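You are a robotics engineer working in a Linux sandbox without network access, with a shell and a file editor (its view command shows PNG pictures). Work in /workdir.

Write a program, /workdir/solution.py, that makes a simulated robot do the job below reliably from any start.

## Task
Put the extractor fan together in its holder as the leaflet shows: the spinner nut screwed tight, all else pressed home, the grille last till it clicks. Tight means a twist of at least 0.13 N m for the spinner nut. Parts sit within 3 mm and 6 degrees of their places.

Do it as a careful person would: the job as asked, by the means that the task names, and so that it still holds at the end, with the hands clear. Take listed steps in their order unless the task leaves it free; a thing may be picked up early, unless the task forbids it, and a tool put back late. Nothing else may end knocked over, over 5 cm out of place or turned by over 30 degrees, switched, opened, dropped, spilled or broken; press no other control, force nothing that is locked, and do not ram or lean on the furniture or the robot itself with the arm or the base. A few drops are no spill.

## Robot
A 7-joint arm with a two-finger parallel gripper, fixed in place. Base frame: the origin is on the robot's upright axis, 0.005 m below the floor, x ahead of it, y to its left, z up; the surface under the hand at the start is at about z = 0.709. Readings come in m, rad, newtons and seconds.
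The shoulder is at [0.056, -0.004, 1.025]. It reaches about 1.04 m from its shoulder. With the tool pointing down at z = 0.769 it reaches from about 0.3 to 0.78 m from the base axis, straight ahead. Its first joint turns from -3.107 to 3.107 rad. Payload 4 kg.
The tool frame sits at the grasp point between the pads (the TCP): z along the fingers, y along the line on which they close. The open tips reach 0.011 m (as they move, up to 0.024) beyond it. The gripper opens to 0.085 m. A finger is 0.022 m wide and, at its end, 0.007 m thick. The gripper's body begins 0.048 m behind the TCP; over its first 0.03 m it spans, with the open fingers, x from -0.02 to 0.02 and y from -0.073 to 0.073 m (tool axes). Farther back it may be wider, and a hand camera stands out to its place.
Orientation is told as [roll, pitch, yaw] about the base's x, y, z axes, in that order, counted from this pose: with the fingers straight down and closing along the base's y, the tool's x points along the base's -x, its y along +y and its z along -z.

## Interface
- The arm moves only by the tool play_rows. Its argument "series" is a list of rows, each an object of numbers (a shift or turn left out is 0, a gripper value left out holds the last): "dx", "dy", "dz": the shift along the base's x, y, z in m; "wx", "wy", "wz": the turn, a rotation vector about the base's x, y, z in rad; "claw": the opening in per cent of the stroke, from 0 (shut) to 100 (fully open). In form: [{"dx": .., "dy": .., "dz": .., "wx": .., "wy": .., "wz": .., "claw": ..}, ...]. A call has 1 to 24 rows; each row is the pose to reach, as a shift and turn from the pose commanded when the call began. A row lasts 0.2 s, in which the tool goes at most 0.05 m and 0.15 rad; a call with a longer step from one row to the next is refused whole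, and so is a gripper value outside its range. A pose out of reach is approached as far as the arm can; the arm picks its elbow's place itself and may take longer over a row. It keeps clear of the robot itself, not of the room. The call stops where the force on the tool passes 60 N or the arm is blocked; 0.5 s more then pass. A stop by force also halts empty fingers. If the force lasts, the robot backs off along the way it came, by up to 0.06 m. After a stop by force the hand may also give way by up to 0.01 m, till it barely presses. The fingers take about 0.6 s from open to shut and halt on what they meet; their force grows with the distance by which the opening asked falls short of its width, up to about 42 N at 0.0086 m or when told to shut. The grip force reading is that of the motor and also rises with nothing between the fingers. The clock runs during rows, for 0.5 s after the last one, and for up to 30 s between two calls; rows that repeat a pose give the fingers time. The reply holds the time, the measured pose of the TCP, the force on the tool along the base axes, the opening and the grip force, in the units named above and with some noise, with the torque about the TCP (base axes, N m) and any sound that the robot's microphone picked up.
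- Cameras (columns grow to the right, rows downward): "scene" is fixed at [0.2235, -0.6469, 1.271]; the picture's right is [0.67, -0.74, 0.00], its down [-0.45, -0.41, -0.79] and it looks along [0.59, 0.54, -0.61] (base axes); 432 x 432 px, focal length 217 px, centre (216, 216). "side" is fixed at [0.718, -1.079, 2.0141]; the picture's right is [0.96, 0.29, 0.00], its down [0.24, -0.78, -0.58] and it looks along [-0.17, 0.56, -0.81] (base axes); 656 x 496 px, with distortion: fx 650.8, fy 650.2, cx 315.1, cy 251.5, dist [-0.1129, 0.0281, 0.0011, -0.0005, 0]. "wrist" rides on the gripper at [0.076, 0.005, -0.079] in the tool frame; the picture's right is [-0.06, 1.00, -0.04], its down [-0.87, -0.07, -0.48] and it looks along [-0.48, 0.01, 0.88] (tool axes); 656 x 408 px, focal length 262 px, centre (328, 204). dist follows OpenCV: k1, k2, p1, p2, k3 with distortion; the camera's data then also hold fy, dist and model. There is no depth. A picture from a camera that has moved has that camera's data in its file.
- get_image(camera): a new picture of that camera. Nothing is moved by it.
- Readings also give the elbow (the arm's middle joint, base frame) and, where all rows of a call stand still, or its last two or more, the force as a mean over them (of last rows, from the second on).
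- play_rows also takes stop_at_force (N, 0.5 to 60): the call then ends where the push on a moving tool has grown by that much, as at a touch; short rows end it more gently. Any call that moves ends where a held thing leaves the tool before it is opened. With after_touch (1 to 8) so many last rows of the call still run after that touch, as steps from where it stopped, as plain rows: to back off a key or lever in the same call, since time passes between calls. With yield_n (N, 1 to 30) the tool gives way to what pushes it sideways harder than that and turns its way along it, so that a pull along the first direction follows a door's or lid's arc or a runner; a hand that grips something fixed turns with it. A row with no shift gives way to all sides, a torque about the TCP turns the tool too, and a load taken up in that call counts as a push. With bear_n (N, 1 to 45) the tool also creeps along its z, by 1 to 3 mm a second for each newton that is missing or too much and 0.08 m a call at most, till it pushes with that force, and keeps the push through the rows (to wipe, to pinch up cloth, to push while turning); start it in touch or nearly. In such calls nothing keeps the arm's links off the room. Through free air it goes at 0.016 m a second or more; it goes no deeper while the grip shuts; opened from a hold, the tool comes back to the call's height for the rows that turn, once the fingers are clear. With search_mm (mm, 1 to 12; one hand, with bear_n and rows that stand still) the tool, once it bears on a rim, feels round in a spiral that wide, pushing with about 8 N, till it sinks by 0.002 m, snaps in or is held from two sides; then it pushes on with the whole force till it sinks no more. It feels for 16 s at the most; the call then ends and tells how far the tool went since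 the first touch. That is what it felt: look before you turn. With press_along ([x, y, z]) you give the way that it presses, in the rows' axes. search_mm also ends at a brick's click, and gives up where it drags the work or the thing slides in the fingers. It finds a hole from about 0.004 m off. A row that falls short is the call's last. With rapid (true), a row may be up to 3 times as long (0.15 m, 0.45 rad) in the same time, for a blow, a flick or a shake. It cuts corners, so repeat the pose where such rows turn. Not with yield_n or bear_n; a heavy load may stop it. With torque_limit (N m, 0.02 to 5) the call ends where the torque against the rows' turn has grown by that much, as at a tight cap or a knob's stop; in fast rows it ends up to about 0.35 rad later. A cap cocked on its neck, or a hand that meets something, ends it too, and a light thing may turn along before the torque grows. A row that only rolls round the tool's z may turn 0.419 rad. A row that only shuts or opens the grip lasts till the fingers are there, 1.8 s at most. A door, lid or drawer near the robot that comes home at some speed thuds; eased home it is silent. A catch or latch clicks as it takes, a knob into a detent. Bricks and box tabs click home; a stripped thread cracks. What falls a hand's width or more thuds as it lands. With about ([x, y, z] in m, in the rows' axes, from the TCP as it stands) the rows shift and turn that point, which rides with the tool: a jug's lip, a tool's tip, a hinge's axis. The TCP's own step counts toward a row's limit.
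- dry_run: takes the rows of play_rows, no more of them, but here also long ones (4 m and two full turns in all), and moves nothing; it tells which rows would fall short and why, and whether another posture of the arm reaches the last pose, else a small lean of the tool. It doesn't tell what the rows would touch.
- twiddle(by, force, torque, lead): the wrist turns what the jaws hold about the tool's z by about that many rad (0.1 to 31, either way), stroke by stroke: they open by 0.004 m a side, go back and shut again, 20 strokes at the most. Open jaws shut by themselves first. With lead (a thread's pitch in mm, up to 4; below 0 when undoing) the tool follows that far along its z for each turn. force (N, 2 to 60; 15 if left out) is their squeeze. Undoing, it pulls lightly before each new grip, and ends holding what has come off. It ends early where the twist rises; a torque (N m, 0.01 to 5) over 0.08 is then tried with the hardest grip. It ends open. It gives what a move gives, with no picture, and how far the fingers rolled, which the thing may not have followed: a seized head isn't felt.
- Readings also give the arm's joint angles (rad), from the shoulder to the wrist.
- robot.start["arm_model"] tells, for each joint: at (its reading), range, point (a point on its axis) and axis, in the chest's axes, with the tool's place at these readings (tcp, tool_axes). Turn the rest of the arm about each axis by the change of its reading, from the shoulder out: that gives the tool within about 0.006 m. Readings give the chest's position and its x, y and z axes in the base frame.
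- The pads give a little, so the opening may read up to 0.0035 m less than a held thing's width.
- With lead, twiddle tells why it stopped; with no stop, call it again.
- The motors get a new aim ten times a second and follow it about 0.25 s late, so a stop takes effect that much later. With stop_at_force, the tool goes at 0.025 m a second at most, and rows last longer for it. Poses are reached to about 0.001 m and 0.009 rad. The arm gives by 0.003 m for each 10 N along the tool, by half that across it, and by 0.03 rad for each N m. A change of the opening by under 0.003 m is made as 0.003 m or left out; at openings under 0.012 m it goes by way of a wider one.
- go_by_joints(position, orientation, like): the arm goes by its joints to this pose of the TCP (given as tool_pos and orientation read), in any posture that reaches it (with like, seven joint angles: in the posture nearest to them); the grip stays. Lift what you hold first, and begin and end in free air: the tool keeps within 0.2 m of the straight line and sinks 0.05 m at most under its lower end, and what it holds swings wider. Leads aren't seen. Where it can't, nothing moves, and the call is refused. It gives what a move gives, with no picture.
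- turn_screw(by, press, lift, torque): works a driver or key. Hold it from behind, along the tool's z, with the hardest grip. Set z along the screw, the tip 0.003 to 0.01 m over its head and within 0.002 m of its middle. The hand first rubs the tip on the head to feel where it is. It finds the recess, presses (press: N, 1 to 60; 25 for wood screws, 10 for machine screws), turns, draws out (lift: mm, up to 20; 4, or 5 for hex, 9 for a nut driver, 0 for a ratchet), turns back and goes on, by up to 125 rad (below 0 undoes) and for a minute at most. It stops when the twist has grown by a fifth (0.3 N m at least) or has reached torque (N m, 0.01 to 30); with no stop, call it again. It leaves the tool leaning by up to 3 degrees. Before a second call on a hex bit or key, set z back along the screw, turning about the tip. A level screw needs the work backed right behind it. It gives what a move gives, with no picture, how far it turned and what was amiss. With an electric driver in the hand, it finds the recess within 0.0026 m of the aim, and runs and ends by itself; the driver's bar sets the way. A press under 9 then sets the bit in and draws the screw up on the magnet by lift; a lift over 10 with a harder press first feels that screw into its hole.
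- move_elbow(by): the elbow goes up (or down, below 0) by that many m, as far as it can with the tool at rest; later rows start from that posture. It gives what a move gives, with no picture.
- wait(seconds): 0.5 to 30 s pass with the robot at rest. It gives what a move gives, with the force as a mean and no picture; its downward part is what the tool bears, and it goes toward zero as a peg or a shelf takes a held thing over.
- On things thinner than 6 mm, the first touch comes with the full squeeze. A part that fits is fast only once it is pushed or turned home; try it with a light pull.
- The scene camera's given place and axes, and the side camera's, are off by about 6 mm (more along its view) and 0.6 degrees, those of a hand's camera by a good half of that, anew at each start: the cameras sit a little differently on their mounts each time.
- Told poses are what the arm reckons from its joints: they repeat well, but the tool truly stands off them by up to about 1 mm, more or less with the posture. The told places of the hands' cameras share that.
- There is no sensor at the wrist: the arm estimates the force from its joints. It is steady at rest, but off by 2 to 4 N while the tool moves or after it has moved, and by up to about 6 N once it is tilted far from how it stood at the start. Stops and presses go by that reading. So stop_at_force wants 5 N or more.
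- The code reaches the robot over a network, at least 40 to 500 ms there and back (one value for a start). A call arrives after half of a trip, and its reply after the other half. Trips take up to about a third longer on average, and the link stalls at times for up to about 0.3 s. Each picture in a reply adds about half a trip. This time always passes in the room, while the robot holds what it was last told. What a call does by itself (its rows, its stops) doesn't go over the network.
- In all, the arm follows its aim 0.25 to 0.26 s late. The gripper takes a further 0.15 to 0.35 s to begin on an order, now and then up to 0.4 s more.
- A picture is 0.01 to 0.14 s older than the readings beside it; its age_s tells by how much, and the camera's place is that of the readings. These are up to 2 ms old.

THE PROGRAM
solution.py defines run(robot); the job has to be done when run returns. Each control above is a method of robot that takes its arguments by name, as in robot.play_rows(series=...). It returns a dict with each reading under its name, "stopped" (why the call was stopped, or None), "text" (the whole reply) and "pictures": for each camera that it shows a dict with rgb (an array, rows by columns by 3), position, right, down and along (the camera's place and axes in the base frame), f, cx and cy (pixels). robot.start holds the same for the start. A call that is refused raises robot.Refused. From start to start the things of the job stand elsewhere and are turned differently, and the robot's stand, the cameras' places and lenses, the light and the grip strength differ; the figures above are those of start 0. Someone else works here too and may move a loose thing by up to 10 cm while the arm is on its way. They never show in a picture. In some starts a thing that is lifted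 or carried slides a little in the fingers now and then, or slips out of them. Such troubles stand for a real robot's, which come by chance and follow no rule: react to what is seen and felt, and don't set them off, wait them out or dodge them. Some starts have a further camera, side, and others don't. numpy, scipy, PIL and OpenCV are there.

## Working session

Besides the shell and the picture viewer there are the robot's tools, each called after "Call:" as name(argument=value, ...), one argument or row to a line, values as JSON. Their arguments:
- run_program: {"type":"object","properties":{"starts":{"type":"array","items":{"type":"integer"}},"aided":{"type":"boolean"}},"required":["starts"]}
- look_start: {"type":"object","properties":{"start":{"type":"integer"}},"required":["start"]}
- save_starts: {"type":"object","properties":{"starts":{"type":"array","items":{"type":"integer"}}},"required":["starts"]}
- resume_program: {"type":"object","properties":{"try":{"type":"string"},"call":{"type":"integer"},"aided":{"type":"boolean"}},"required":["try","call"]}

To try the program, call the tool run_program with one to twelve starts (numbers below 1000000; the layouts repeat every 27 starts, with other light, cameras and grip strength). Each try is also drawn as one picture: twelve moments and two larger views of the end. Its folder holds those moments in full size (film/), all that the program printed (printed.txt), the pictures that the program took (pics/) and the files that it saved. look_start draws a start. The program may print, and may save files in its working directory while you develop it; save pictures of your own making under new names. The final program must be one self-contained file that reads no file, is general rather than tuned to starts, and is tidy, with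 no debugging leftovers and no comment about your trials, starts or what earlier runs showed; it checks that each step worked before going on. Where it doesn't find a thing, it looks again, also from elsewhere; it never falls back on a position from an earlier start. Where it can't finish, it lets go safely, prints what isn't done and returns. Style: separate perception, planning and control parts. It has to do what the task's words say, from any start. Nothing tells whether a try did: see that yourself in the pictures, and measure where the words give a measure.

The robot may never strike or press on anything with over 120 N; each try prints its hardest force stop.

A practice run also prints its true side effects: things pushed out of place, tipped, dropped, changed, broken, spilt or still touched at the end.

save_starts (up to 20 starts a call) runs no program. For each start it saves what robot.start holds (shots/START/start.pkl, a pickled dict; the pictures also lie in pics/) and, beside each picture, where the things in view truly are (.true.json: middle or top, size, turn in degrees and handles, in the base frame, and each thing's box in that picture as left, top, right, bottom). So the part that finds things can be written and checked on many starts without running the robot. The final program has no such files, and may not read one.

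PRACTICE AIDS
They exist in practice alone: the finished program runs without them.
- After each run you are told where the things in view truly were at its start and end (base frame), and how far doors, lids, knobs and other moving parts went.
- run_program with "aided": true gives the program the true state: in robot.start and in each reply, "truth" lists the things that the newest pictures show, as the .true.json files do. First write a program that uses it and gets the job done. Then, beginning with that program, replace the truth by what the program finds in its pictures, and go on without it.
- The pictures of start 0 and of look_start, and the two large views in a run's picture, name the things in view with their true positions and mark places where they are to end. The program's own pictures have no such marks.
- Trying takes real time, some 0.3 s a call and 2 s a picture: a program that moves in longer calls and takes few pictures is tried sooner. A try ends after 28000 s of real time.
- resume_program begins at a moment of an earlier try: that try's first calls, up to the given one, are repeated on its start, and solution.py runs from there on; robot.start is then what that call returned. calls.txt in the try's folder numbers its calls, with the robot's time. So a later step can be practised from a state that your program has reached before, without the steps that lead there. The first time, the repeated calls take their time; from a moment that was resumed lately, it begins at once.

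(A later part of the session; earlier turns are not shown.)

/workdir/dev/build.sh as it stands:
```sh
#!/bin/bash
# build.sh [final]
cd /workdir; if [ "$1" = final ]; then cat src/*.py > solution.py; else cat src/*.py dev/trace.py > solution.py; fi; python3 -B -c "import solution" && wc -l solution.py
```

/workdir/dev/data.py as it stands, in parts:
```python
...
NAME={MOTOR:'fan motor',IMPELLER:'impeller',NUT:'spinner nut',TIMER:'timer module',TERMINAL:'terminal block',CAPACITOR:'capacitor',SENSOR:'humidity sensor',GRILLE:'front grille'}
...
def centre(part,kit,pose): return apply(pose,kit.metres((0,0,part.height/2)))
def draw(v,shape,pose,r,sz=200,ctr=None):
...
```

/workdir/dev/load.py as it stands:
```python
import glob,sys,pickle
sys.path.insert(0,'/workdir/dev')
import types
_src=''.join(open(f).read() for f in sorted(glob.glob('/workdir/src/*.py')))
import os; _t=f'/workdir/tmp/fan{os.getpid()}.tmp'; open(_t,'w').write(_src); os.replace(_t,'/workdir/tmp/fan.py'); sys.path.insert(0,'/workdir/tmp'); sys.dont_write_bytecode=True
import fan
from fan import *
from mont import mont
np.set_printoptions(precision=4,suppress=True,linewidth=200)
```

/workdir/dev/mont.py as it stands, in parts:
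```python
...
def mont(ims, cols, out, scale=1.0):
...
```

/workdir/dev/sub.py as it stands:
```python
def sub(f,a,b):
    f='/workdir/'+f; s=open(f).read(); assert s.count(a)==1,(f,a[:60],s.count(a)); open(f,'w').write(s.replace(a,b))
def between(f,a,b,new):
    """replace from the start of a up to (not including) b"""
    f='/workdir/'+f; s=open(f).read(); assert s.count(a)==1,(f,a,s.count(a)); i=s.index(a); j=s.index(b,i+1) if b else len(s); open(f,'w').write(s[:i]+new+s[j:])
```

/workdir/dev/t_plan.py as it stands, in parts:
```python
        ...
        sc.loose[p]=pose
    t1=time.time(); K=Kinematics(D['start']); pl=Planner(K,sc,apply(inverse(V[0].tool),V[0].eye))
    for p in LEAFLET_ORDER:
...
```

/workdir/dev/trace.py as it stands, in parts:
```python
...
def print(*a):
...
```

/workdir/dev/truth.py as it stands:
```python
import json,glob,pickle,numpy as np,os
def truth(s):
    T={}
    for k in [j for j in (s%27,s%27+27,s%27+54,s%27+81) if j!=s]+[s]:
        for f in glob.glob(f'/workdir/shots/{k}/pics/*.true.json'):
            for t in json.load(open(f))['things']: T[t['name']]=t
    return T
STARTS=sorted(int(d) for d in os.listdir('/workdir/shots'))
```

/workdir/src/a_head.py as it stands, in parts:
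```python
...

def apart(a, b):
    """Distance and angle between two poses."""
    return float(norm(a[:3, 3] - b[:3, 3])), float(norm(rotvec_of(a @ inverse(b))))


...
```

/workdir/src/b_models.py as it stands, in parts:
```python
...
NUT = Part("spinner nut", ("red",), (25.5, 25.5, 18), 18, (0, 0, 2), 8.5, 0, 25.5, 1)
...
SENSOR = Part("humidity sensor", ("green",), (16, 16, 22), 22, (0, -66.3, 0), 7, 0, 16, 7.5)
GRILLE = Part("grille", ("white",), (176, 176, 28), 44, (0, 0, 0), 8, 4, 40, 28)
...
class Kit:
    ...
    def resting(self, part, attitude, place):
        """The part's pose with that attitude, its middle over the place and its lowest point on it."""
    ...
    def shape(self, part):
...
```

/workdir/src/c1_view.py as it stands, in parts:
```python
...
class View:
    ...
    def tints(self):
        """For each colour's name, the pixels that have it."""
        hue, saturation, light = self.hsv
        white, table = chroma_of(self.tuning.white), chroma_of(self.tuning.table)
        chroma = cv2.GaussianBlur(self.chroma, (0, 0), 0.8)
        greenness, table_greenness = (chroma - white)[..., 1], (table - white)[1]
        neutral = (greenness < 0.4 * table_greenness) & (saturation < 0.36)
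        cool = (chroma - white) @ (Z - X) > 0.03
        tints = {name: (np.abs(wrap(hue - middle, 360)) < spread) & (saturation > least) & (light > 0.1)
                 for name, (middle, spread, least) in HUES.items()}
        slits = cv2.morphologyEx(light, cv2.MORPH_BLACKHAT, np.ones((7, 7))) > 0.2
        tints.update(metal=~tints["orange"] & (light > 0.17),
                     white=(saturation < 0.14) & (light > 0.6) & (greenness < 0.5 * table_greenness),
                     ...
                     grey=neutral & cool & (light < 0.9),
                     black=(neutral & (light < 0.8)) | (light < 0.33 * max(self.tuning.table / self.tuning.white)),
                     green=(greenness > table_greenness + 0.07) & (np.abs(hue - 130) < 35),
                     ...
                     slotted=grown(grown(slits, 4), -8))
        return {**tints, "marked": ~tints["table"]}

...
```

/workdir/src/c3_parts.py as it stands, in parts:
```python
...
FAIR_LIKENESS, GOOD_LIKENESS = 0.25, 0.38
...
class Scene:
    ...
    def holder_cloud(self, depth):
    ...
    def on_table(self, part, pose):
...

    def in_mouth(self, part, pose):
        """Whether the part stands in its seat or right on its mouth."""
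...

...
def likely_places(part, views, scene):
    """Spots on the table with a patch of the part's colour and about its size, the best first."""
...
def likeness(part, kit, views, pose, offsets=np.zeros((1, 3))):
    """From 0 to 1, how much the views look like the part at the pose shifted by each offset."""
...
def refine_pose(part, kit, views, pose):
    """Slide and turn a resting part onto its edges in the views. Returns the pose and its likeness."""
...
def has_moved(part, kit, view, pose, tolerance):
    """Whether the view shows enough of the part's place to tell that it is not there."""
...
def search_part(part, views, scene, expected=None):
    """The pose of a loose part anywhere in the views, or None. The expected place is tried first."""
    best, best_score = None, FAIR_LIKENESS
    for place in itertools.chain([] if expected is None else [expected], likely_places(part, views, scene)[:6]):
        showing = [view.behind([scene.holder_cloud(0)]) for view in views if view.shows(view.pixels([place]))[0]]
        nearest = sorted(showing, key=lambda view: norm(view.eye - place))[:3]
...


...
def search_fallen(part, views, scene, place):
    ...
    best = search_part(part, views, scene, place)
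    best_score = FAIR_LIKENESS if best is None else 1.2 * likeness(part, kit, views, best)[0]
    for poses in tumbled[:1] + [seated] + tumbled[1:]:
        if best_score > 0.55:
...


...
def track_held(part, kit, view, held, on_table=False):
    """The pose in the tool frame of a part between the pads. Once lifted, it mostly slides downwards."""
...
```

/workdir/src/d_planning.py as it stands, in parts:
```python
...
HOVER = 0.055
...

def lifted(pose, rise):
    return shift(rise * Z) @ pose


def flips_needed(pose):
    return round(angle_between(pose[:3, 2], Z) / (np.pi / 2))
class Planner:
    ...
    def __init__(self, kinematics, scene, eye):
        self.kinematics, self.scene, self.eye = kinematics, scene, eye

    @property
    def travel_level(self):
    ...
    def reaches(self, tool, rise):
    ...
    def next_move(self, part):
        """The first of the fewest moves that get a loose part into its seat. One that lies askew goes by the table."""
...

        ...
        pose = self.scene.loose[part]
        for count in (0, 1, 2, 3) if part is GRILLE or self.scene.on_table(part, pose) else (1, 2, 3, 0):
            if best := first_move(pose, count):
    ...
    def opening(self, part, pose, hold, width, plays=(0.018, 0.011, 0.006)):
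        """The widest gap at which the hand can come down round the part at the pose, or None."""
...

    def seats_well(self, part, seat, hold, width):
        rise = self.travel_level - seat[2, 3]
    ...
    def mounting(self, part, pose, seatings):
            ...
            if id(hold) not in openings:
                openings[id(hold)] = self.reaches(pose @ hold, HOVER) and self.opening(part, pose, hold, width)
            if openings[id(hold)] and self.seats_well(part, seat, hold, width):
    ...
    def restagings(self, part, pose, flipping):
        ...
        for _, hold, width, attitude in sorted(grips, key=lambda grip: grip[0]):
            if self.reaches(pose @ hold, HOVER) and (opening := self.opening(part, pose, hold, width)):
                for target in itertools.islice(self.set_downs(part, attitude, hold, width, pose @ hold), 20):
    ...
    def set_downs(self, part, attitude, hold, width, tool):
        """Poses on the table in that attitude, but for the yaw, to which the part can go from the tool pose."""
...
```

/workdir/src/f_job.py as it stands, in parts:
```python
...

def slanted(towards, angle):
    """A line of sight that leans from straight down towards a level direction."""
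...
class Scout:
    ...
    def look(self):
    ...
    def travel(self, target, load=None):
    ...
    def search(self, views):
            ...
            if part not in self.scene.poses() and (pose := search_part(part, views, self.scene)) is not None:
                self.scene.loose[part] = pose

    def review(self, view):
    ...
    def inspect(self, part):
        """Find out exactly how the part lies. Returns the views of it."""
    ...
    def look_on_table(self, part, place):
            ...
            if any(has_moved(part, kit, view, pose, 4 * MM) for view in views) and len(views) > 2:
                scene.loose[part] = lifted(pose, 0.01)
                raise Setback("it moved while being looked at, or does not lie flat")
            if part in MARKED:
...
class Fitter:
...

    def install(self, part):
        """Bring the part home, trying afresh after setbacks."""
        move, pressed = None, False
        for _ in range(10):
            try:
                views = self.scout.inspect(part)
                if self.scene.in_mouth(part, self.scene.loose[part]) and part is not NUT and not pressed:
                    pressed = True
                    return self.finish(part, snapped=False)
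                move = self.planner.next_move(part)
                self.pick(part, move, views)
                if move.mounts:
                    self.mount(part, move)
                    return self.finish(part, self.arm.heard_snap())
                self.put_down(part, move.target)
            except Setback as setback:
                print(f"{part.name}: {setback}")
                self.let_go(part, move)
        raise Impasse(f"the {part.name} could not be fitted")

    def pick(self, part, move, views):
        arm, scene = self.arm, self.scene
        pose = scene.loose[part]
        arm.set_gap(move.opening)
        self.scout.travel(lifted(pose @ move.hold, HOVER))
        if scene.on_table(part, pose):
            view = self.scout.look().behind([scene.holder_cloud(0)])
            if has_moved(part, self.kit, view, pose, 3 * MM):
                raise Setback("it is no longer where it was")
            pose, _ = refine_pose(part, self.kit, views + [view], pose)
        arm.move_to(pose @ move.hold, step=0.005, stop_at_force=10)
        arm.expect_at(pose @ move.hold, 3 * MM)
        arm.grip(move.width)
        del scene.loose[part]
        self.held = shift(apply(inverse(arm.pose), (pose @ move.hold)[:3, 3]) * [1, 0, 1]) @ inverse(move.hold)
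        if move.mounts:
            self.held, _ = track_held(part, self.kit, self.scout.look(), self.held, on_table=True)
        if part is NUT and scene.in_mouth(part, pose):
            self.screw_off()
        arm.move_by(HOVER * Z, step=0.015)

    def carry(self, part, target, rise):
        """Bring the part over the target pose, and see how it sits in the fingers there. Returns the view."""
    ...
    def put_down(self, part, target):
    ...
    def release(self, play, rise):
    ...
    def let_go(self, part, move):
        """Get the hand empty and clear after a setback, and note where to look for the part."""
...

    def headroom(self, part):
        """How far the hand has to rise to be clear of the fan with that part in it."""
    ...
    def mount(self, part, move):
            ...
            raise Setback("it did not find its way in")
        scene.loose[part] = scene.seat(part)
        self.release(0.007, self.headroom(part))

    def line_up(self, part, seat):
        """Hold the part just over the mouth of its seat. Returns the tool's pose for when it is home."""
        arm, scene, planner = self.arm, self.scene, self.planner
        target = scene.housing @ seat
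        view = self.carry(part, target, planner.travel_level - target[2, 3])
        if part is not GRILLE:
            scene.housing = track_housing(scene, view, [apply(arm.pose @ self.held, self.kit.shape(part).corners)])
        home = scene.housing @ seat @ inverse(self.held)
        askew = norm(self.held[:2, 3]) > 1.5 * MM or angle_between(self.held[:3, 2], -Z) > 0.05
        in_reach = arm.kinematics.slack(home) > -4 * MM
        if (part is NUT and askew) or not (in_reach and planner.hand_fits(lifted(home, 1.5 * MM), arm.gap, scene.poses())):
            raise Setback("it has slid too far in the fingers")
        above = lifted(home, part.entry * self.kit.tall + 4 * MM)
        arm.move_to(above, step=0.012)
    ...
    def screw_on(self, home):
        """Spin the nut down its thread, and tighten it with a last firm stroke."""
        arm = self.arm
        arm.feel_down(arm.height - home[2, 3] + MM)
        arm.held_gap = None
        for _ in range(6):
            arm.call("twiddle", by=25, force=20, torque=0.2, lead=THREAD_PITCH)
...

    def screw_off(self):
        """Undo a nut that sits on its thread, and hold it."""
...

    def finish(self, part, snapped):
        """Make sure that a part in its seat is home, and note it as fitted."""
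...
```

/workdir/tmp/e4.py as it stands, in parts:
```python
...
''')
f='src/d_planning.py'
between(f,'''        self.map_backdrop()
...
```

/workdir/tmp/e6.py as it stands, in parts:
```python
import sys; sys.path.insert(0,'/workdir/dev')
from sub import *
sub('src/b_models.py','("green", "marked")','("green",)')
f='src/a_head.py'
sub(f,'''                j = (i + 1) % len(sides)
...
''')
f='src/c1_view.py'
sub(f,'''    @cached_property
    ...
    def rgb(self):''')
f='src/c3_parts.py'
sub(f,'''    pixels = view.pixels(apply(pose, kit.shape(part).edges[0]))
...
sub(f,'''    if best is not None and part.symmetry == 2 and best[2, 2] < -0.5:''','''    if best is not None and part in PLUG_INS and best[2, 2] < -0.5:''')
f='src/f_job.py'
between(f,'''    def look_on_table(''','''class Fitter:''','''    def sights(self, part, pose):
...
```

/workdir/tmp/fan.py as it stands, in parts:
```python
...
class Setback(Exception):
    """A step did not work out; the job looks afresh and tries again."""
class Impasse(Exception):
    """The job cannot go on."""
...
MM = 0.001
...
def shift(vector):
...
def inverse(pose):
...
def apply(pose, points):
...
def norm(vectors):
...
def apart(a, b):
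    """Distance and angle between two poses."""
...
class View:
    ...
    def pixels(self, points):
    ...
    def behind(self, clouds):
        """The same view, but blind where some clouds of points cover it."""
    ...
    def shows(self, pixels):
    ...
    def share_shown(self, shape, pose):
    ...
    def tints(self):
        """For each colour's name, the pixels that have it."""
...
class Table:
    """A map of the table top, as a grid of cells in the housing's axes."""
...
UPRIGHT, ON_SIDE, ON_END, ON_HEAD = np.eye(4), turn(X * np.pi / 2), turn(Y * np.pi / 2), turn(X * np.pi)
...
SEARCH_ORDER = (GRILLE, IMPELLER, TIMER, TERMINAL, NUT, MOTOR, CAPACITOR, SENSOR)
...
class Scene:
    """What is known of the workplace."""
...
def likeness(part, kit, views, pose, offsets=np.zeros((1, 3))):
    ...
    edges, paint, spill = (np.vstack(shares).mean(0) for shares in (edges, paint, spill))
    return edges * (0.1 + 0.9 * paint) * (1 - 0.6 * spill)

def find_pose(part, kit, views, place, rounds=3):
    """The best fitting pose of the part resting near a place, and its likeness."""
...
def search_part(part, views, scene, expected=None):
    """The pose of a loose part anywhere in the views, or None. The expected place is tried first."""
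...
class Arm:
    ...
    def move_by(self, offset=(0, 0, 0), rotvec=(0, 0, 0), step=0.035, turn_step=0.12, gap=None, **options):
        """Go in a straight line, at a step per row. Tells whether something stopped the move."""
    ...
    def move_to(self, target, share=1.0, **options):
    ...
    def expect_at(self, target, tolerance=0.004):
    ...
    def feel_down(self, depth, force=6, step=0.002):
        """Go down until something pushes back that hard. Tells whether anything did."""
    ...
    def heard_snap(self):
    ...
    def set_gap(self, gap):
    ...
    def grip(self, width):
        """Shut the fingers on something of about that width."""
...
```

```bash
cd /workdir && grep -l "'by': -25" runs/022*/trace.txt; f=$(grep -l "'by': -25" runs/022*/trace.txt | head -1); grep -n -m1 -B14 -A14 "'by': -25" $f | cut -c1-330; echo; grep -h -m1 -B5 -A9 "'by': 25" runs/022_start125/trace.txt | cut -c1-330
```

```text
runs/022_start131/trace.txt
runs/022_start133/trace.txt
168-   .145 go_b  t300 [353.2, -291.1, 950.5] [-0.0, 0.6, 2.61] F [2.0, -0.0, 1.0] g84.8 
169-   .146 pic ([0.413, -0.326, 0.903], -138.0, 0)
170-   .147 go_b  t304 [364.2, -374.2, 950.0] [-0.0, 0.6, -2.36] F [-2.0, 1.0, 0.0] g84.8 
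171-   .148 pic ([0.413, -0.326, 0.903], -138.0, 0)
172-   .149 go_b  t311 [389.3, -311.9, 974.8] [-0.0, 0.1, 2.62] F [-1.0, -0.0, -0.0] g84.8 
173-   .150 pic ([0.413, -0.326, 0.903], -138.0, 0)
174-   .151 go_b  t316 [394.1, -344.6, 974.7] [0.0, 0.1, -2.36] F [-2.0, 2.0, 0.0] g84.8 
175-   .152 pic ([0.413, -0.326, 0.903], -138.0, 0)
176-FALLEN spinner nut ([0.0, 0.0, 22.0], 1.0, 's0.56', 'mouth') ('true', [0.0, 0.0, 22.0], 0)
177- PLAN [413.1, -325.9, 903.6] flips 0 ('to', [577.0, -241.0], 0) pitch 1.0 w [26.7, 44.7]
178-   .153 play {'d': [0.0, 0.0, 0.0]} t326 [394.0, -344.7, 974.8] [0.0, 0.1, -2.36] F [-2.0, 2.0, 0.0] g44.8 
179-   .154 go_b  t328 [412.9, -326.2, 975.3] [0.01, 0.02, -1.57] F [-3.0, 0.0, 0.0] g44.8 
180-   .155 play {'stop_at_force': 10, 'd': [0.0, 0.1, -54.7]} t331 [413.0, -326.0, 920.7] [0.01, 0.01, -1.57] F [0.0, 1.0, 1.0] g44.8 
181-   .156 play {'d': [0.0, 0.0, 0.0]} t333 [412.7, -325.9, 921.2] [0.01, 0.01, -1.57] F [-1.0, 1.0, 0.0] g27.3 
182:   .157 twid {'by': -25, 'force': 30, 'torque': 0.8, 'lead': -1.25} t349 [412.1, -326.1, 921.8] [0.0, 0.01, -1.81] F [-1.0, 2.0, -0.0] g40.0 the twist at the wrist rose to the torque asked for rolled: -0.698
183-   .158 twid {'by': -25, 'force': 30, 'torque': 0.8, 'lead': -1.25} t362 [412.1, -326.6, 922.0] [0.0, 0.01, -1.73] F [-1.0, 1.0, 0.0] g38.1 the twist at the wrist rose to the torque asked for rolled: -0.035
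184-   .159 twid {'by': -25, 'force': 30, 'torque': 0.8, 'lead': -1.25} t376 [412.2, -326.3, 922.2] [0.0, 0.01, -1.65] F [-1.0, 1.0, -1.0] g38.1 the twist at the wrist rose to the torque asked for rolled: -0.035
185-   .160 twid {'by': -25, 'force': 30, 'torque': 0.8, 'lead': -1.25} t389 [412.3, -326.9, 922.3] [0.01, 0.01, -1.57] F [-1.0, 2.0, 1.0] g38.1 the twist at the wrist rose to the torque asked for rolled: -0.035
186-   .161 twid {'by': -25, 'force': 30, 'torque': 0.8, 'lead': -1.25} t402 [412.4, -327.1, 922.6] [0.01, 0.01, -1.49] F [-0.0, 2.0, -0.0] g38.1 the twist at the wrist rose to the torque asked for rolled: -0.035
187-spinner nut: it does not come off its thread
188-   .162 play {'d': [0.0, 0.0, 0.0]} t404 [412.4, -327.1, 922.6] [0.01, 0.01, -1.49] F [-0.0, 2.0, 0.0] g45.1 
189-   .163 play {'d': [0.0, 0.0, 32.7]} t405 [412.2, -326.9, 956.4] [0.01, 0.01, -1.49] F [0.0, 1.0, -1.0] g45.1 
190-   .164 play {'d': [0.0, 0.0, 0.0]} t406 [412.0, -326.7, 955.0] [0.01, 0.01, -1.49] F [0.0, 2.0, 0.0] g85.3 
191-   .165 go_b  t409 [412.8, -396.4, 950.7] [-0.0, 0.6, -1.57] F [-2.0, 2.0, -1.0] g85.3 
192-   .166 pic ([0.413, -0.325, 0.903], -111.0, 0)
193-   .167 go_b  t415 [386.6, -334.2, 975.5] [-0.0, 0.1, -2.88] F [-0.0, 1.0, -1.0] g85.3 
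194-   .168 pic ([0.413, -0.325, 0.903], -111.0, 0)
195-   .169 go_b  t420 [411.9, -354.2, 975.0] [0.0, 0.1, -1.57] F [-2.0, 1.0, -2.0] g85.3 
196-   .170 pic ([0.413, -0.325, 0.903], -111.0, 0)

 HOUSE d [0.2, -0.2] -0.01
   .291 play {'d': [0.6, -0.3, -24.4]} t663 [606.0, -161.9, 783.4] [0.0, -0.0, 2.78] F [1.0, 0.0, 1.0] g22.8 
   .292 play {'d': [-0.1, 0.1, -0.1]} t664 [606.0, -161.5, 783.1] [0.0, -0.0, 2.79] F [1.0, 0.0, 1.0] g22.8 
 HOME [605.8, -161.7, 771.3]
   .293 play {'stop_at_force': 6, 'd': [-0.0, -0.0, -12.8]} t665 [605.7, -161.5, 778.8] [0.0, -0.0, 2.78] F [-0.0, -0.0, 2.0] g22.8 row 6: F
   .294 twid {'by': 25, 'force': 20, 'torque': 0.2, 'lead': 1.25} t727 [605.7, -161.3, 776.4] [0.02, 0.0, -0.54] F [0.0, -0.0, 1.0] g34.8  rolled: 15.882
   .295 twid {'by': 25, 'force': 20, 'torque': 0.2, 'lead': 1.25} t799 [607.0, -162.0, 774.2] [0.01, 0.0, -0.54] F [-0.0, 1.0, 0.0] g34.8  rolled: 15.708
   .296 twid {'by': 25, 'force': 20, 'torque': 0.2, 'lead': 1.25} t850 [606.3, -160.8, 774.2] [-0.01, -0.0, 0.97] F [-0.0, -1.0, 1.0] g35.1 the twist at the wrist rose to the torque asked for rolled: 8.762
   .297 play {'d': [-0.5, -0.9, -2.9]} t851 [605.6, -162.3, 770.8] [-0.0, 0.0, 0.97] F [-1.0, 0.0, 2.0] g35.1 
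   .298 play {'d': [0.0, 0.0, 0.0]} t852 [605.6, -162.2, 771.1] [-0.0, 0.0, 0.97] F [-2.0, 0.0, 2.0] g22.5 
   .299 play {'torque_limit': 0.45, 'd': [0.0, 0.0, 0.0]} t854 [605.4, -162.1, 771.1] [-0.0, 0.0, 0.92] F [0.0, 1.0, 0.0] g22.5 row 4: the torque grew by the amount asked
   .300 play {'d': [0.0, 0.0, 0.0]} t855 [605.4, -162.1, 771.1] [-0.0, 0.0, 0.92] F [1.0, 1.0, 0.0] g29.1 
   .301 play {'d': [0.0, 0.0, 39.2]} t856 [605.1, -162.1, 810.8] [-0.0, 0.0, 0.92] F [1.0, 0.0, -2.0] g29.1 
 PRESS spinner nut tcp expected 784.3
   .302 play {'d': [0.0, 0.0, 0.0]} t858 [605.3, -162.3, 810.6] [-0.0, 0.0, 0.92] F [1.0, 0.0, -2.0] g0.0 
```

```bash
cd /workdir && export OMP_NUM_THREADS=1 OPENBLAS_NUM_THREADS=1 && cat > /tmp/e.py <<'E'
import sys; sys.path.insert(0,'/workdir/dev')
from sub import *
f='src/c3_parts.py'
sub(f,'''    """The pose of a loose part anywhere in the views, or None. The expected place is tried first."""
    best, best_score = None, FAIR_LIKENESS
    for place in itertools.chain([] if expected is None else [expected], likely_places(part, views, scene)[:6]):
''','''    """The pose of a part on the table, or None. It is sought at and round the expected place, or else anywhere."""
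    places = likely_places(part, views, scene)
    if expected is not None:
        places = [expected, *places[norm(places - expected) < 0.2]]
    best, best_score = None, FAIR_LIKENESS
    for place in places[:6]:
''')
sub(f,'''    best_score = FAIR_LIKENESS if best is None else 1.2 * likeness(part, kit, views, best)[0]
''','''    best_score = 1.2 * max(FAIR_LIKENESS, 0 if best is None else likeness(part, kit, views, best)[0])
''')
f='src/d_planning.py'
sub(f,'''        self.kinematics, self.scene, self.eye = kinematics, scene, eye
''','''        self.kinematics, self.scene, self.eye = kinematics, scene, eye
        self.failed_grips = []
''')
sub(f,'''    def seats_well(self''','''    def opening_to_take(self, part, pose, hold, width):
        """The gap with which to take the part by that hold, or None if the hand cannot or has failed to."""
        tool = pose @ hold
        failed = any(np.less(apart(tool, grip), (0.008, 0.15)).all() for grip in self.failed_grips)
        return self.opening(part, pose, hold, width) if self.reaches(tool, HOVER) and not failed else None

    def seats_well(self''')
sub(f,'openings[id(hold)] = self.reaches(pose @ hold, HOVER) and self.opening(part, pose, hold, width)','openings[id(hold)] = self.opening_to_take(part, pose, hold, width)')
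sub(f,'if self.reaches(pose @ hold, HOVER) and (opening := self.opening(part, pose, hold, width)):','if opening := self.opening_to_take(part, pose, hold, width):')
f='src/f_job.py'
between(f,'    def install(self','    def carry(self','''    def install(self, part):
        """Bring the part home, trying afresh after setbacks."""
        scene, move, presses = self.scene, None, 0
        for _ in range(TRIES):
            try:
                views = self.scout.inspect(part)
                if scene.in_mouth(part, scene.loose[part]) and (part is NUT or presses < 2):
                    presses += 1
                    return self.fit_in_place(part)
                move = self.planner.next_move(part)
                self.take_hold(part, move, views)
                self.arm.move_by(HOVER * Z, step=0.015)
                if move.mounts:
                    return self.mount(part, move)
                self.put_down(part, move.target)
            except Setback as setback:
                print(f"{part.name}: {setback}")
                self.let_go(part, move)
        raise Impasse(f"the {part.name} could not be fitted")

    def take_hold(self, part, move, views=()):
        """Come down round the part, after a last look at it, and shut the fingers."""
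        arm, scene = self.arm, self.scene
        pose = scene.loose[part]
        arm.set_gap(move.opening)
        self.scout.travel(lifted(pose @ move.hold, HOVER))
        if scene.on_table(part, pose):
            view = self.scout.look().behind([scene.holder_cloud(0)])
            if has_moved(part, self.kit, view, pose, 3 * MM):
                raise Setback("it is no longer where it was")
            pose, _ = refine_pose(part, self.kit, [*views, view], pose)
        arm.move_to(pose @ move.hold, step=0.005, stop_at_force=10)
        arm.expect_at(pose @ move.hold, 3 * MM)
        arm.grip(move.width)
        del scene.loose[part]
        self.held = shift(apply(inverse(arm.pose), (pose @ move.hold)[:3, 3]) * [1, 0, 1]) @ inverse(move.hold)
        if move.mounts:
            self.held, _ = track_held(part, self.kit, self.scout.look(), self.held, on_table=True)

''')
E
python3 /tmp/e.py; sed -n '/    def let_go/,/    def line_up/p' src/f_job.py | head -5
```

```text
    def let_go(self, part, move):
        """Get the hand empty and clear after a setback, and note where to look for the part."""
        arm = self.arm
        if arm.held_gap:
            try:
```

```bash
cd /workdir && export OMP_NUM_THREADS=1 OPENBLAS_NUM_THREADS=1 && cat > /tmp/e.py <<'E'
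import sys; sys.path.insert(0,'/workdir/dev')
from sub import *
f='src/f_job.py'
sub(f,'''        arm.move_to(pose @ move.hold, step=0.005, stop_at_force=10)
        arm.expect_at(pose @ move.hold, 3 * MM)
        arm.grip(move.width)
        del scene.loose[part]
        self.held = shift(apply(inverse(arm.pose), (pose @ move.hold)[:3, 3]) * [1, 0, 1]) @ inverse(move.hold)
''','''        tool = pose @ move.hold
        try:
            arm.move_to(tool, step=0.005, stop_at_force=10)
            arm.expect_at(tool, 3 * MM)
            arm.grip(move.width)
        except Setback:
            self.planner.failed_grips.append(tool)
            raise
        del scene.loose[part]
        self.held = shift(apply(inverse(arm.pose), tool[:3, 3]) * [1, 0, 1]) @ inverse(move.hold)
''')
sub(f,'''def slanted(''','''TRIES = 16      # how often a part may be taken up


def slanted(''')
between(f,'    def let_go(self','    def headroom','''    def let_go(self, part, move):
        """Get the hand empty and clear after a setback, and note where to look for the part."""
        arm, scene = self.arm, self.scene
        if arm.held_gap:
            with suppress(Setback):
                arm.move_by(self.headroom(part) * Z, step=0.015)
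                targets = self.planner.set_downs(part, move.target, inverse(self.held), move.width, arm.pose)
                if (target := next(targets, None)) is not None:
                    self.put_down(part, target)
        if arm.held_gap:
            arm.held_gap = None
            arm.feel_down(arm.height - scene.table.level, force=8, step=0.005)
        if self.held is not None:
            scene.loose[part] = arm.pose @ self.held
        self.release(0.007, self.headroom(part))
        scene.doubt(part)

''')
sub(f,'''        scene.loose[part] = scene.seat(part)
        self.release(0.007, self.headroom(part))

''','''        scene.loose[part] = scene.seat(part)
        self.release(0.007, self.headroom(part))
        self.finish(part, arm.heard_snap())

    def fit_in_place(self, part):
        """Bring home a part that stands in the mouth of its seat."""
        if part is NUT:
            seat, loose = self.scene.seat(NUT), self.scene.loose
            loose[NUT] = lifted(seat, max(0.0, loose[NUT][2, 3] - seat[2, 3]))
            move = self.planner.next_move(NUT)
            self.take_hold(NUT, move)
            self.screw_on(seat @ move.hold)
            self.release(0.007, self.headroom(NUT))
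        self.finish(part, snapped=False)

''')
between(f,'    def screw_off(self','    def finish(','')
sub(f,'''                scene.loose[part] = lifted(pose, 0.01)
''','''                scene.loose[part] = pose
''')
sub(f,'''        arm.feel_down(arm.height - home[2, 3] + MM)
        arm.held_gap = None
        for _ in range(6):''','''        arm.feel_down(arm.height - home[2, 3] + MM)
        arm.held_gap = None
        for _ in range(6):''')
sub('src/c3_parts.py','''    def in_mouth(self''','''    def doubt(self, part):
        """Note that a loose part may lie anyhow, about where it was."""
        if part in self.loose:
            self.loose[part] = lifted(self.loose[part], 0.01)

    def in_mouth(self''')
sub('src/d_planning.py','''def lifted(pose, rise):
    return shift(rise * Z) @ pose


''','')
sub('src/a_head.py','''def apart(a, b):''','''def lifted(pose, rise):
    return shift(rise * Z) @ pose


def apart(a, b):''')
sub('src/d_planning.py','''        for count in (0, 1, 2, 3) if part is GRILLE or self.scene.on_table(part, pose) else (1, 2, 3, 0):''','''        straight = part is GRILLE or self.scene.on_table(part, pose) or self.scene.in_mouth(part, pose)
        for count in (0, 1, 2, 3) if straight else (1, 2, 3, 0):''')
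E
python3 /tmp/e.py; dev/build.sh final; cd dev; (python3 t_parts.py > ../tmp/t_parts.txt 2>&1 &) ; timeout 570 python3 t_plan.py > ../tmp/t_plan.txt 2>&1; cat ../tmp/t_plan.txt; cat ../tmp/t_parts.txt
```

```text
1939 solution.py
108 11+0s 
109 22+1s SURVEY timer 7 SURVEY capac 3 tim:FM:P0FM ter:P0FM:FM
110 26+2s tim:P0FM:FM ter:P0F54M:FM hum:P0M gri:P11M
111 12+1s mot:P0FM ter:P0FM:P0FM
112 31+1s mot:P0FM tim:P0FM:P0F54M
113 13+1s tim:P0FM:FM ter:P11FM:P11FM
114 16+1s imp:P20M tim:P21FM:P21FM ter:FM:P11FM cap:M9L
115 8+1s mot:P0FM tim:FM:P0FM gri:P29M
116 10+1s SURVEY humid 99 tim:P0FM:F36M ter:P0FM:FM cap:P20M
117 11+0s mot:P0FM
118 35+1s SURVEY grill 3 SURVEY termi 3 SURVEY humid 3 tim:P0FM:FM gri:P11M
119 13+0s SURVEY capac 10 ter:P11M cap:P29M
120 31+1s mot:P11F54M imp:P29M tim:FM:P0FM ter:FM:P0FM cap:M9L
121 9+1s tim:P0FM:P0FM
122 10+0s ter:P11M
123 10+1s spi:P11M tim:F54M:FM gri:FAIL
124 9+1s tim:P0FM:FM ter:P0FM:P0FM
125 11+0s mot:F54M tim:P0FM:F54M
126 10+1s mot:P0FM ter:P29F54M:P29FM cap:M9L
127 8+1s mot:P11FM tim:P0FM:FM
128 7+0s 
129 11+1s ter:FM:P11F62M cap:P11M
130 14+1s SURVEY timer 4 mot:P0FM tim:P0FM:P0FM ter:P0FM:FM cap:P11M9L
131 10+1s spi:P11M tim:P0FM:FM ter:FM:P0FM hum:P0M
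133 9+1s mot:F54M spi:P11M tim:P0FM:F54M
134 12+1s mot:P11FM ter:P0FM:FM
108 9s 
109 8s 
110 10s capac r1 e0.9 s0.50
111 9s capac r1 e0.7 s0.60
112 10s 
113 10s 
114 8s 
115 7s 
116 8s 
117 10s 
118 9s grill r0 e2.1 s0.56
119 9s 
120 10s 
121 7s timer r0 e2.0 s0.60 | spinn r0 e2.1 s0.68
122 8s spinn r0 e1.9 s0.63
123 8s 
124 7s 
125 7s 
126 7s 
127 7s 
128 6s 
129 8s 
130 8s capac r1 e0.9 s0.50
131 8s 
133 6s 
134 10s 
motor err [0.8 1.5 1.7] score [0.44 0.48 0.54]
impeller err [0.8 1.3 1.7] score [0.46 0.48 0.51]
spinner nut err [0.9 1.3 2.1] score [0.52 0.58 0.67]
timer module err [0.9 1.5 2. ] score [0.38 0.4  0.62]
terminal block err [0.9 1.3 1.7] score [0.63 0.63 0.69]
capacitor err [0.7 1.2 1.8] score [0.42 0.48 0.57]
humidity sensor err [1.  1.3 1.8] score [0.5  0.54 0.62]
grille err [0.9 1.6 2.1] score [0.48 0.53 0.56]
top [0.25  0.25  0.25  0.25  0.25  0.25  0.25  0.25  0.25  0.25  0.25  0.25  0.25  0.25  0.25  0.25  0.25  0.25  0.25  0.25  0.25  0.25  0.25  0.252 0.253 0.26  0.269 0.295 0.309 0.323]
```

```bash
cd /workdir/dev && export OMP_NUM_THREADS=1 OPENBLAS_NUM_THREADS=1 && sed -i 's/    t1=time.time(); K=/    sc.map_backdrop(); t1=time.time(); K=/' t_plan.py && python3 t_plan.py 123 110 115 118; cat data.py; cat > /tmp/t.py <<'E'
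import sys; sys.path.insert(0,'/workdir/dev')
from data import *
D,T,H,kit,zt,V=scene(116)
sc=Scene(kit,H,Table(H,zt,V[:11]))
for p in SEARCH_ORDER[:-1]: sc.loose[p]=search_part(p,V[:5],sc)
p=SENSOR; c=np.array(T[NAME[p]]['centre']); print(apply(inverse(H),c),kit)
pl=likely_places(p,V[:5],sc); print(norm(pl-c))
ims=[]
for v in V[:5]:
    ims.append(draw(v,kit.shape(p),shift([9,9,0]),.06,200,c))
mont(ims,5,'/workdir/tmp/m.png')
E
python3 /tmp/t.py
```

```text
123 11+1s spi:P11M tim:F54M:FM
110 25+2s tim:P0FM:FM ter:P0F54M:FM hum:P0M gri:P11M
115 9+1s mot:P0FM tim:FM:P0FM
118 40+1s SURVEY grill 3 SURVEY termi 3 SURVEY humid 3 tim:P0FM:FM gri:P11M
from load import *
import glob,time
from truth import truth
SETS=[s for s in range(108,135) if s!=132]
def data(s): return pickle.load(open(sorted(glob.glob(f'/workdir/runs/01[123]_start{s}/shots.pkl'))[-1],'rb'))
NAME={MOTOR:'fan motor',IMPELLER:'impeller',NUT:'spinner nut',TIMER:'timer module',TERMINAL:'terminal block',CAPACITOR:'capacitor',SENSOR:'humidity sensor',GRILLE:'front grille'}
def label(im,t):
    im=np.ascontiguousarray(im); cv2.putText(im,str(t),(3,16),0,0.55,(0,255,255),2); return im
def scene(s):
    D=data(s); T=truth(s); H,w,t,m=pickle.load(open('/workdir/tmp/house.pkl','rb'))[s]
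    zt=T['front grille']['foot_top_z'][0]-.0004; kit=Kit(w,(H[2,3]-zt)/PLATE_HEIGHT)
    V=[View(d['pic'],d['tool'],d['gap'],Tuning(m)) for d in D['shots']]
    tun=learn_colours(V[:11],H,kit); V=[v.retuned(tun) for v in V]
    for v,d in zip(V,D['shots']): v.tag=d['tag']
    return D,T,H,kit,zt,V
def true_pose(part,t,kit):
    """bbox centre, tilt, yaw"""
    return np.array(t['centre']),t['tilt'],t['yaw']
def centre(part,kit,pose): return apply(pose,kit.metres((0,0,part.height/2)))
def draw(v,shape,pose,r,sz=200,ctr=None):
    ctr=apply(pose,shape.corners.mean(0)) if ctr is None else ctr
    c=v.pixels(ctr); k=sz/2/(r*v.focal/norm(v.eye-ctr))
    I=cv2.warpAffine(v.picture['rgb'][...,::-1],np.array([[k,0,sz/2-k*c[0]],[0,k,sz/2-k*c[1]]]),(sz,sz),flags=cv2.INTER_CUBIC)
    _,P,_=v.outline(shape,v.to_camera@pose)
    for u in np.round((P-c)*k+sz/2).astype(int):
        if 0<=u.min() and u.max()<sz: I[u[1],u[0]]=(0,255,255)
    return I
[-0.2375 -0.1619 -0.0496] Kit(wide=np.float64(0.0009033820990574761), tall=np.float64(0.0009352872872059972))
[0.0128]
```

View /workdir/tmp/m.png

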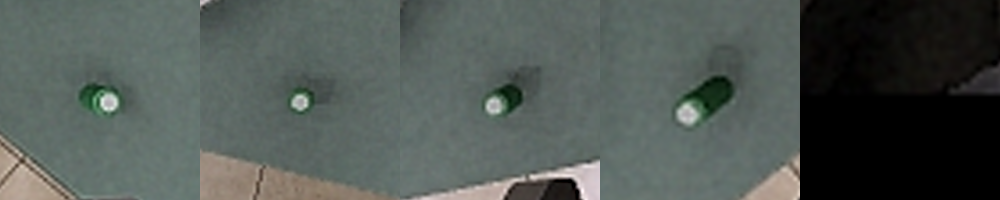

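```bash
cd /workdir/dev && export OMP_NUM_THREADS=1 OPENBLAS_NUM_THREADS=1 && cat >> /tmp/t.py <<'E'
print(search_part(p,V[:5],sc))
place=pl[0]
showing = [view.behind([sc.holder_cloud(0)]) for view in V[:5] if view.shows(view.pixels([place]))[0]]
nearest = sorted(showing, key=lambda view: norm(view.eye - place))[:3]
pose,score=find_pose(p,kit,nearest,place); print(score,centre(p,kit,pose)-c,pose[2,2],[v.share_shown(kit.shape(p),pose) for v in nearest])
tp=kit.resting(p,UPRIGHT,np.array([*c[:2],zt]))
print([ (round(refine_pose(p,kit,[v],tp)[1],2), (refine_pose(p,kit,[v],tp)[0]-tp)[:2,3].round(4), norm(v.eye-place).round(2)) for v in showing])
mont([draw(v,kit.shape(p),pose,.03,200,c) for v in nearest]+[cv2.resize(np.uint8(255*np.dstack([v.tints['green']]*3))[int(v.pixels(c)[1])-20:,int(v.pixels(c)[0])-20:][:40,:40],(200,200),interpolation=0) for v in nearest],6,'/workdir/tmp/m.png')
E
python3 /tmp/t.py
```

```text
[-0.2375 -0.1619 -0.0496] Kit(wide=np.float64(0.0009033820990574761), tall=np.float64(0.0009352872872059972))
[0.0128]
None
0.20011281514735038 [-0.0003 -0.     -0.0011] 1.0 [np.float64(1.0), np.float64(1.0), np.float64(1.0)]
[(0.31, array([0.0001, 0.0004]), np.float64(0.51)), (0.07, array([-0.0011,  0.    ]), np.float64(0.46)), (0.22, array([-0.0009, -0.0006]), np.float64(0.51)), (0.41, array([-0.002 ,  0.0002]), np.float64(0.64))]
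```

View /workdir/tmp/m.png

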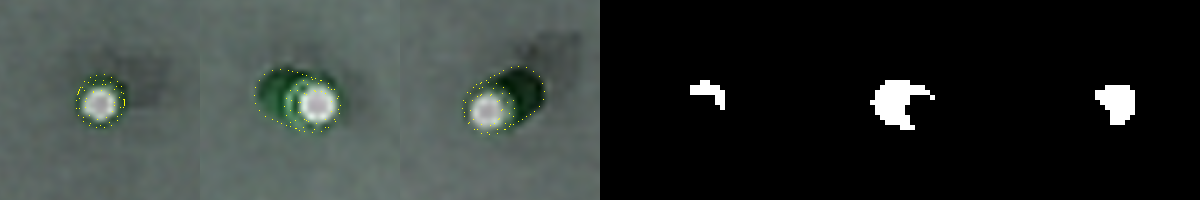

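```bash
cd /workdir/dev && export OMP_NUM_THREADS=1 OPENBLAS_NUM_THREADS=1 && cat >> /tmp/t.py <<'E'
import inspect, solution as S
src=inspect.getsource(S.likeness).replace("return edges *","return edges,paint,spill,len(points),edges *"); g=dict(vars(S)); exec(src,g)
for v in nearest: print(g['likeness'](p,kit,[v],pose))
pts,nn,num=kit.shape(p).skin; print(np.bincount(num), np.unique((pts[:,2]/kit.tall).round(1),return_counts=True))
E
python3 /tmp/t.py | tail -4; head -12 load.py
```

```text
(array([0.68]), array([0.]), array([0.]), 20, array([0.068]))
(array([0.7224]), array([0.2222]), array([0.]), 26, array([0.2167]))
(array([0.6897]), array([0.2222]), array([0.]), 26, array([0.2069]))
[40  0 20] (array([ 0. ,  6. , 14.4, 22. ]), array([20, 10, 10, 20]))
import glob,sys,pickle
sys.path.insert(0,'/workdir/dev')
import types
_src=''.join(open(f).read() for f in sorted(glob.glob('/workdir/src/*.py')))
import os; _t=f'/workdir/tmp/fan{os.getpid()}.tmp'; open(_t,'w').write(_src); os.replace(_t,'/workdir/tmp/fan.py'); sys.path.insert(0,'/workdir/tmp'); sys.dont_write_bytecode=True
import fan
from fan import *
from mont import mont
np.set_printoptions(precision=4,suppress=True,linewidth=200)
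```

```bash
cd /workdir && export OMP_NUM_THREADS=1 OPENBLAS_NUM_THREADS=1 && cat > /tmp/e.py <<'E'
import sys; sys.path.insert(0,'/workdir/dev')
from sub import *
f='src/c1_view.py'
sub(f,'''        chroma = cv2.GaussianBlur(self.chroma, (0, 0), 0.8)
''','''        table_light = max(self.tuning.table / self.tuning.white)
        chroma = cv2.GaussianBlur(self.chroma, (0, 0), 0.8)
''')
sub(f,'(light < 0.33 * max(self.tuning.table / self.tuning.white))','(light < 0.33 * table_light)')
sub(f,'"marked": ~tints["table"]}','"marked": ~tints["table"] | (light > 1.4 * table_light)}')
E
python3 /tmp/e.py; cd dev; python3 t_plan.py 116 118 108; cd ..; dev/build.sh && cat dev/drop.py >> solution.py
```

```text
116 10+1s tim:P0FM:F36M ter:P0FM:FM cap:P20M
118 37+1s SURVEY grill 3 SURVEY termi 3 SURVEY humid 3 tim:P0FM:FM gri:P11M
108 9+0s 
2009 solution.py
```

```bash
cd /workdir && dev/build.sh
```

```text
2009 solution.py
```

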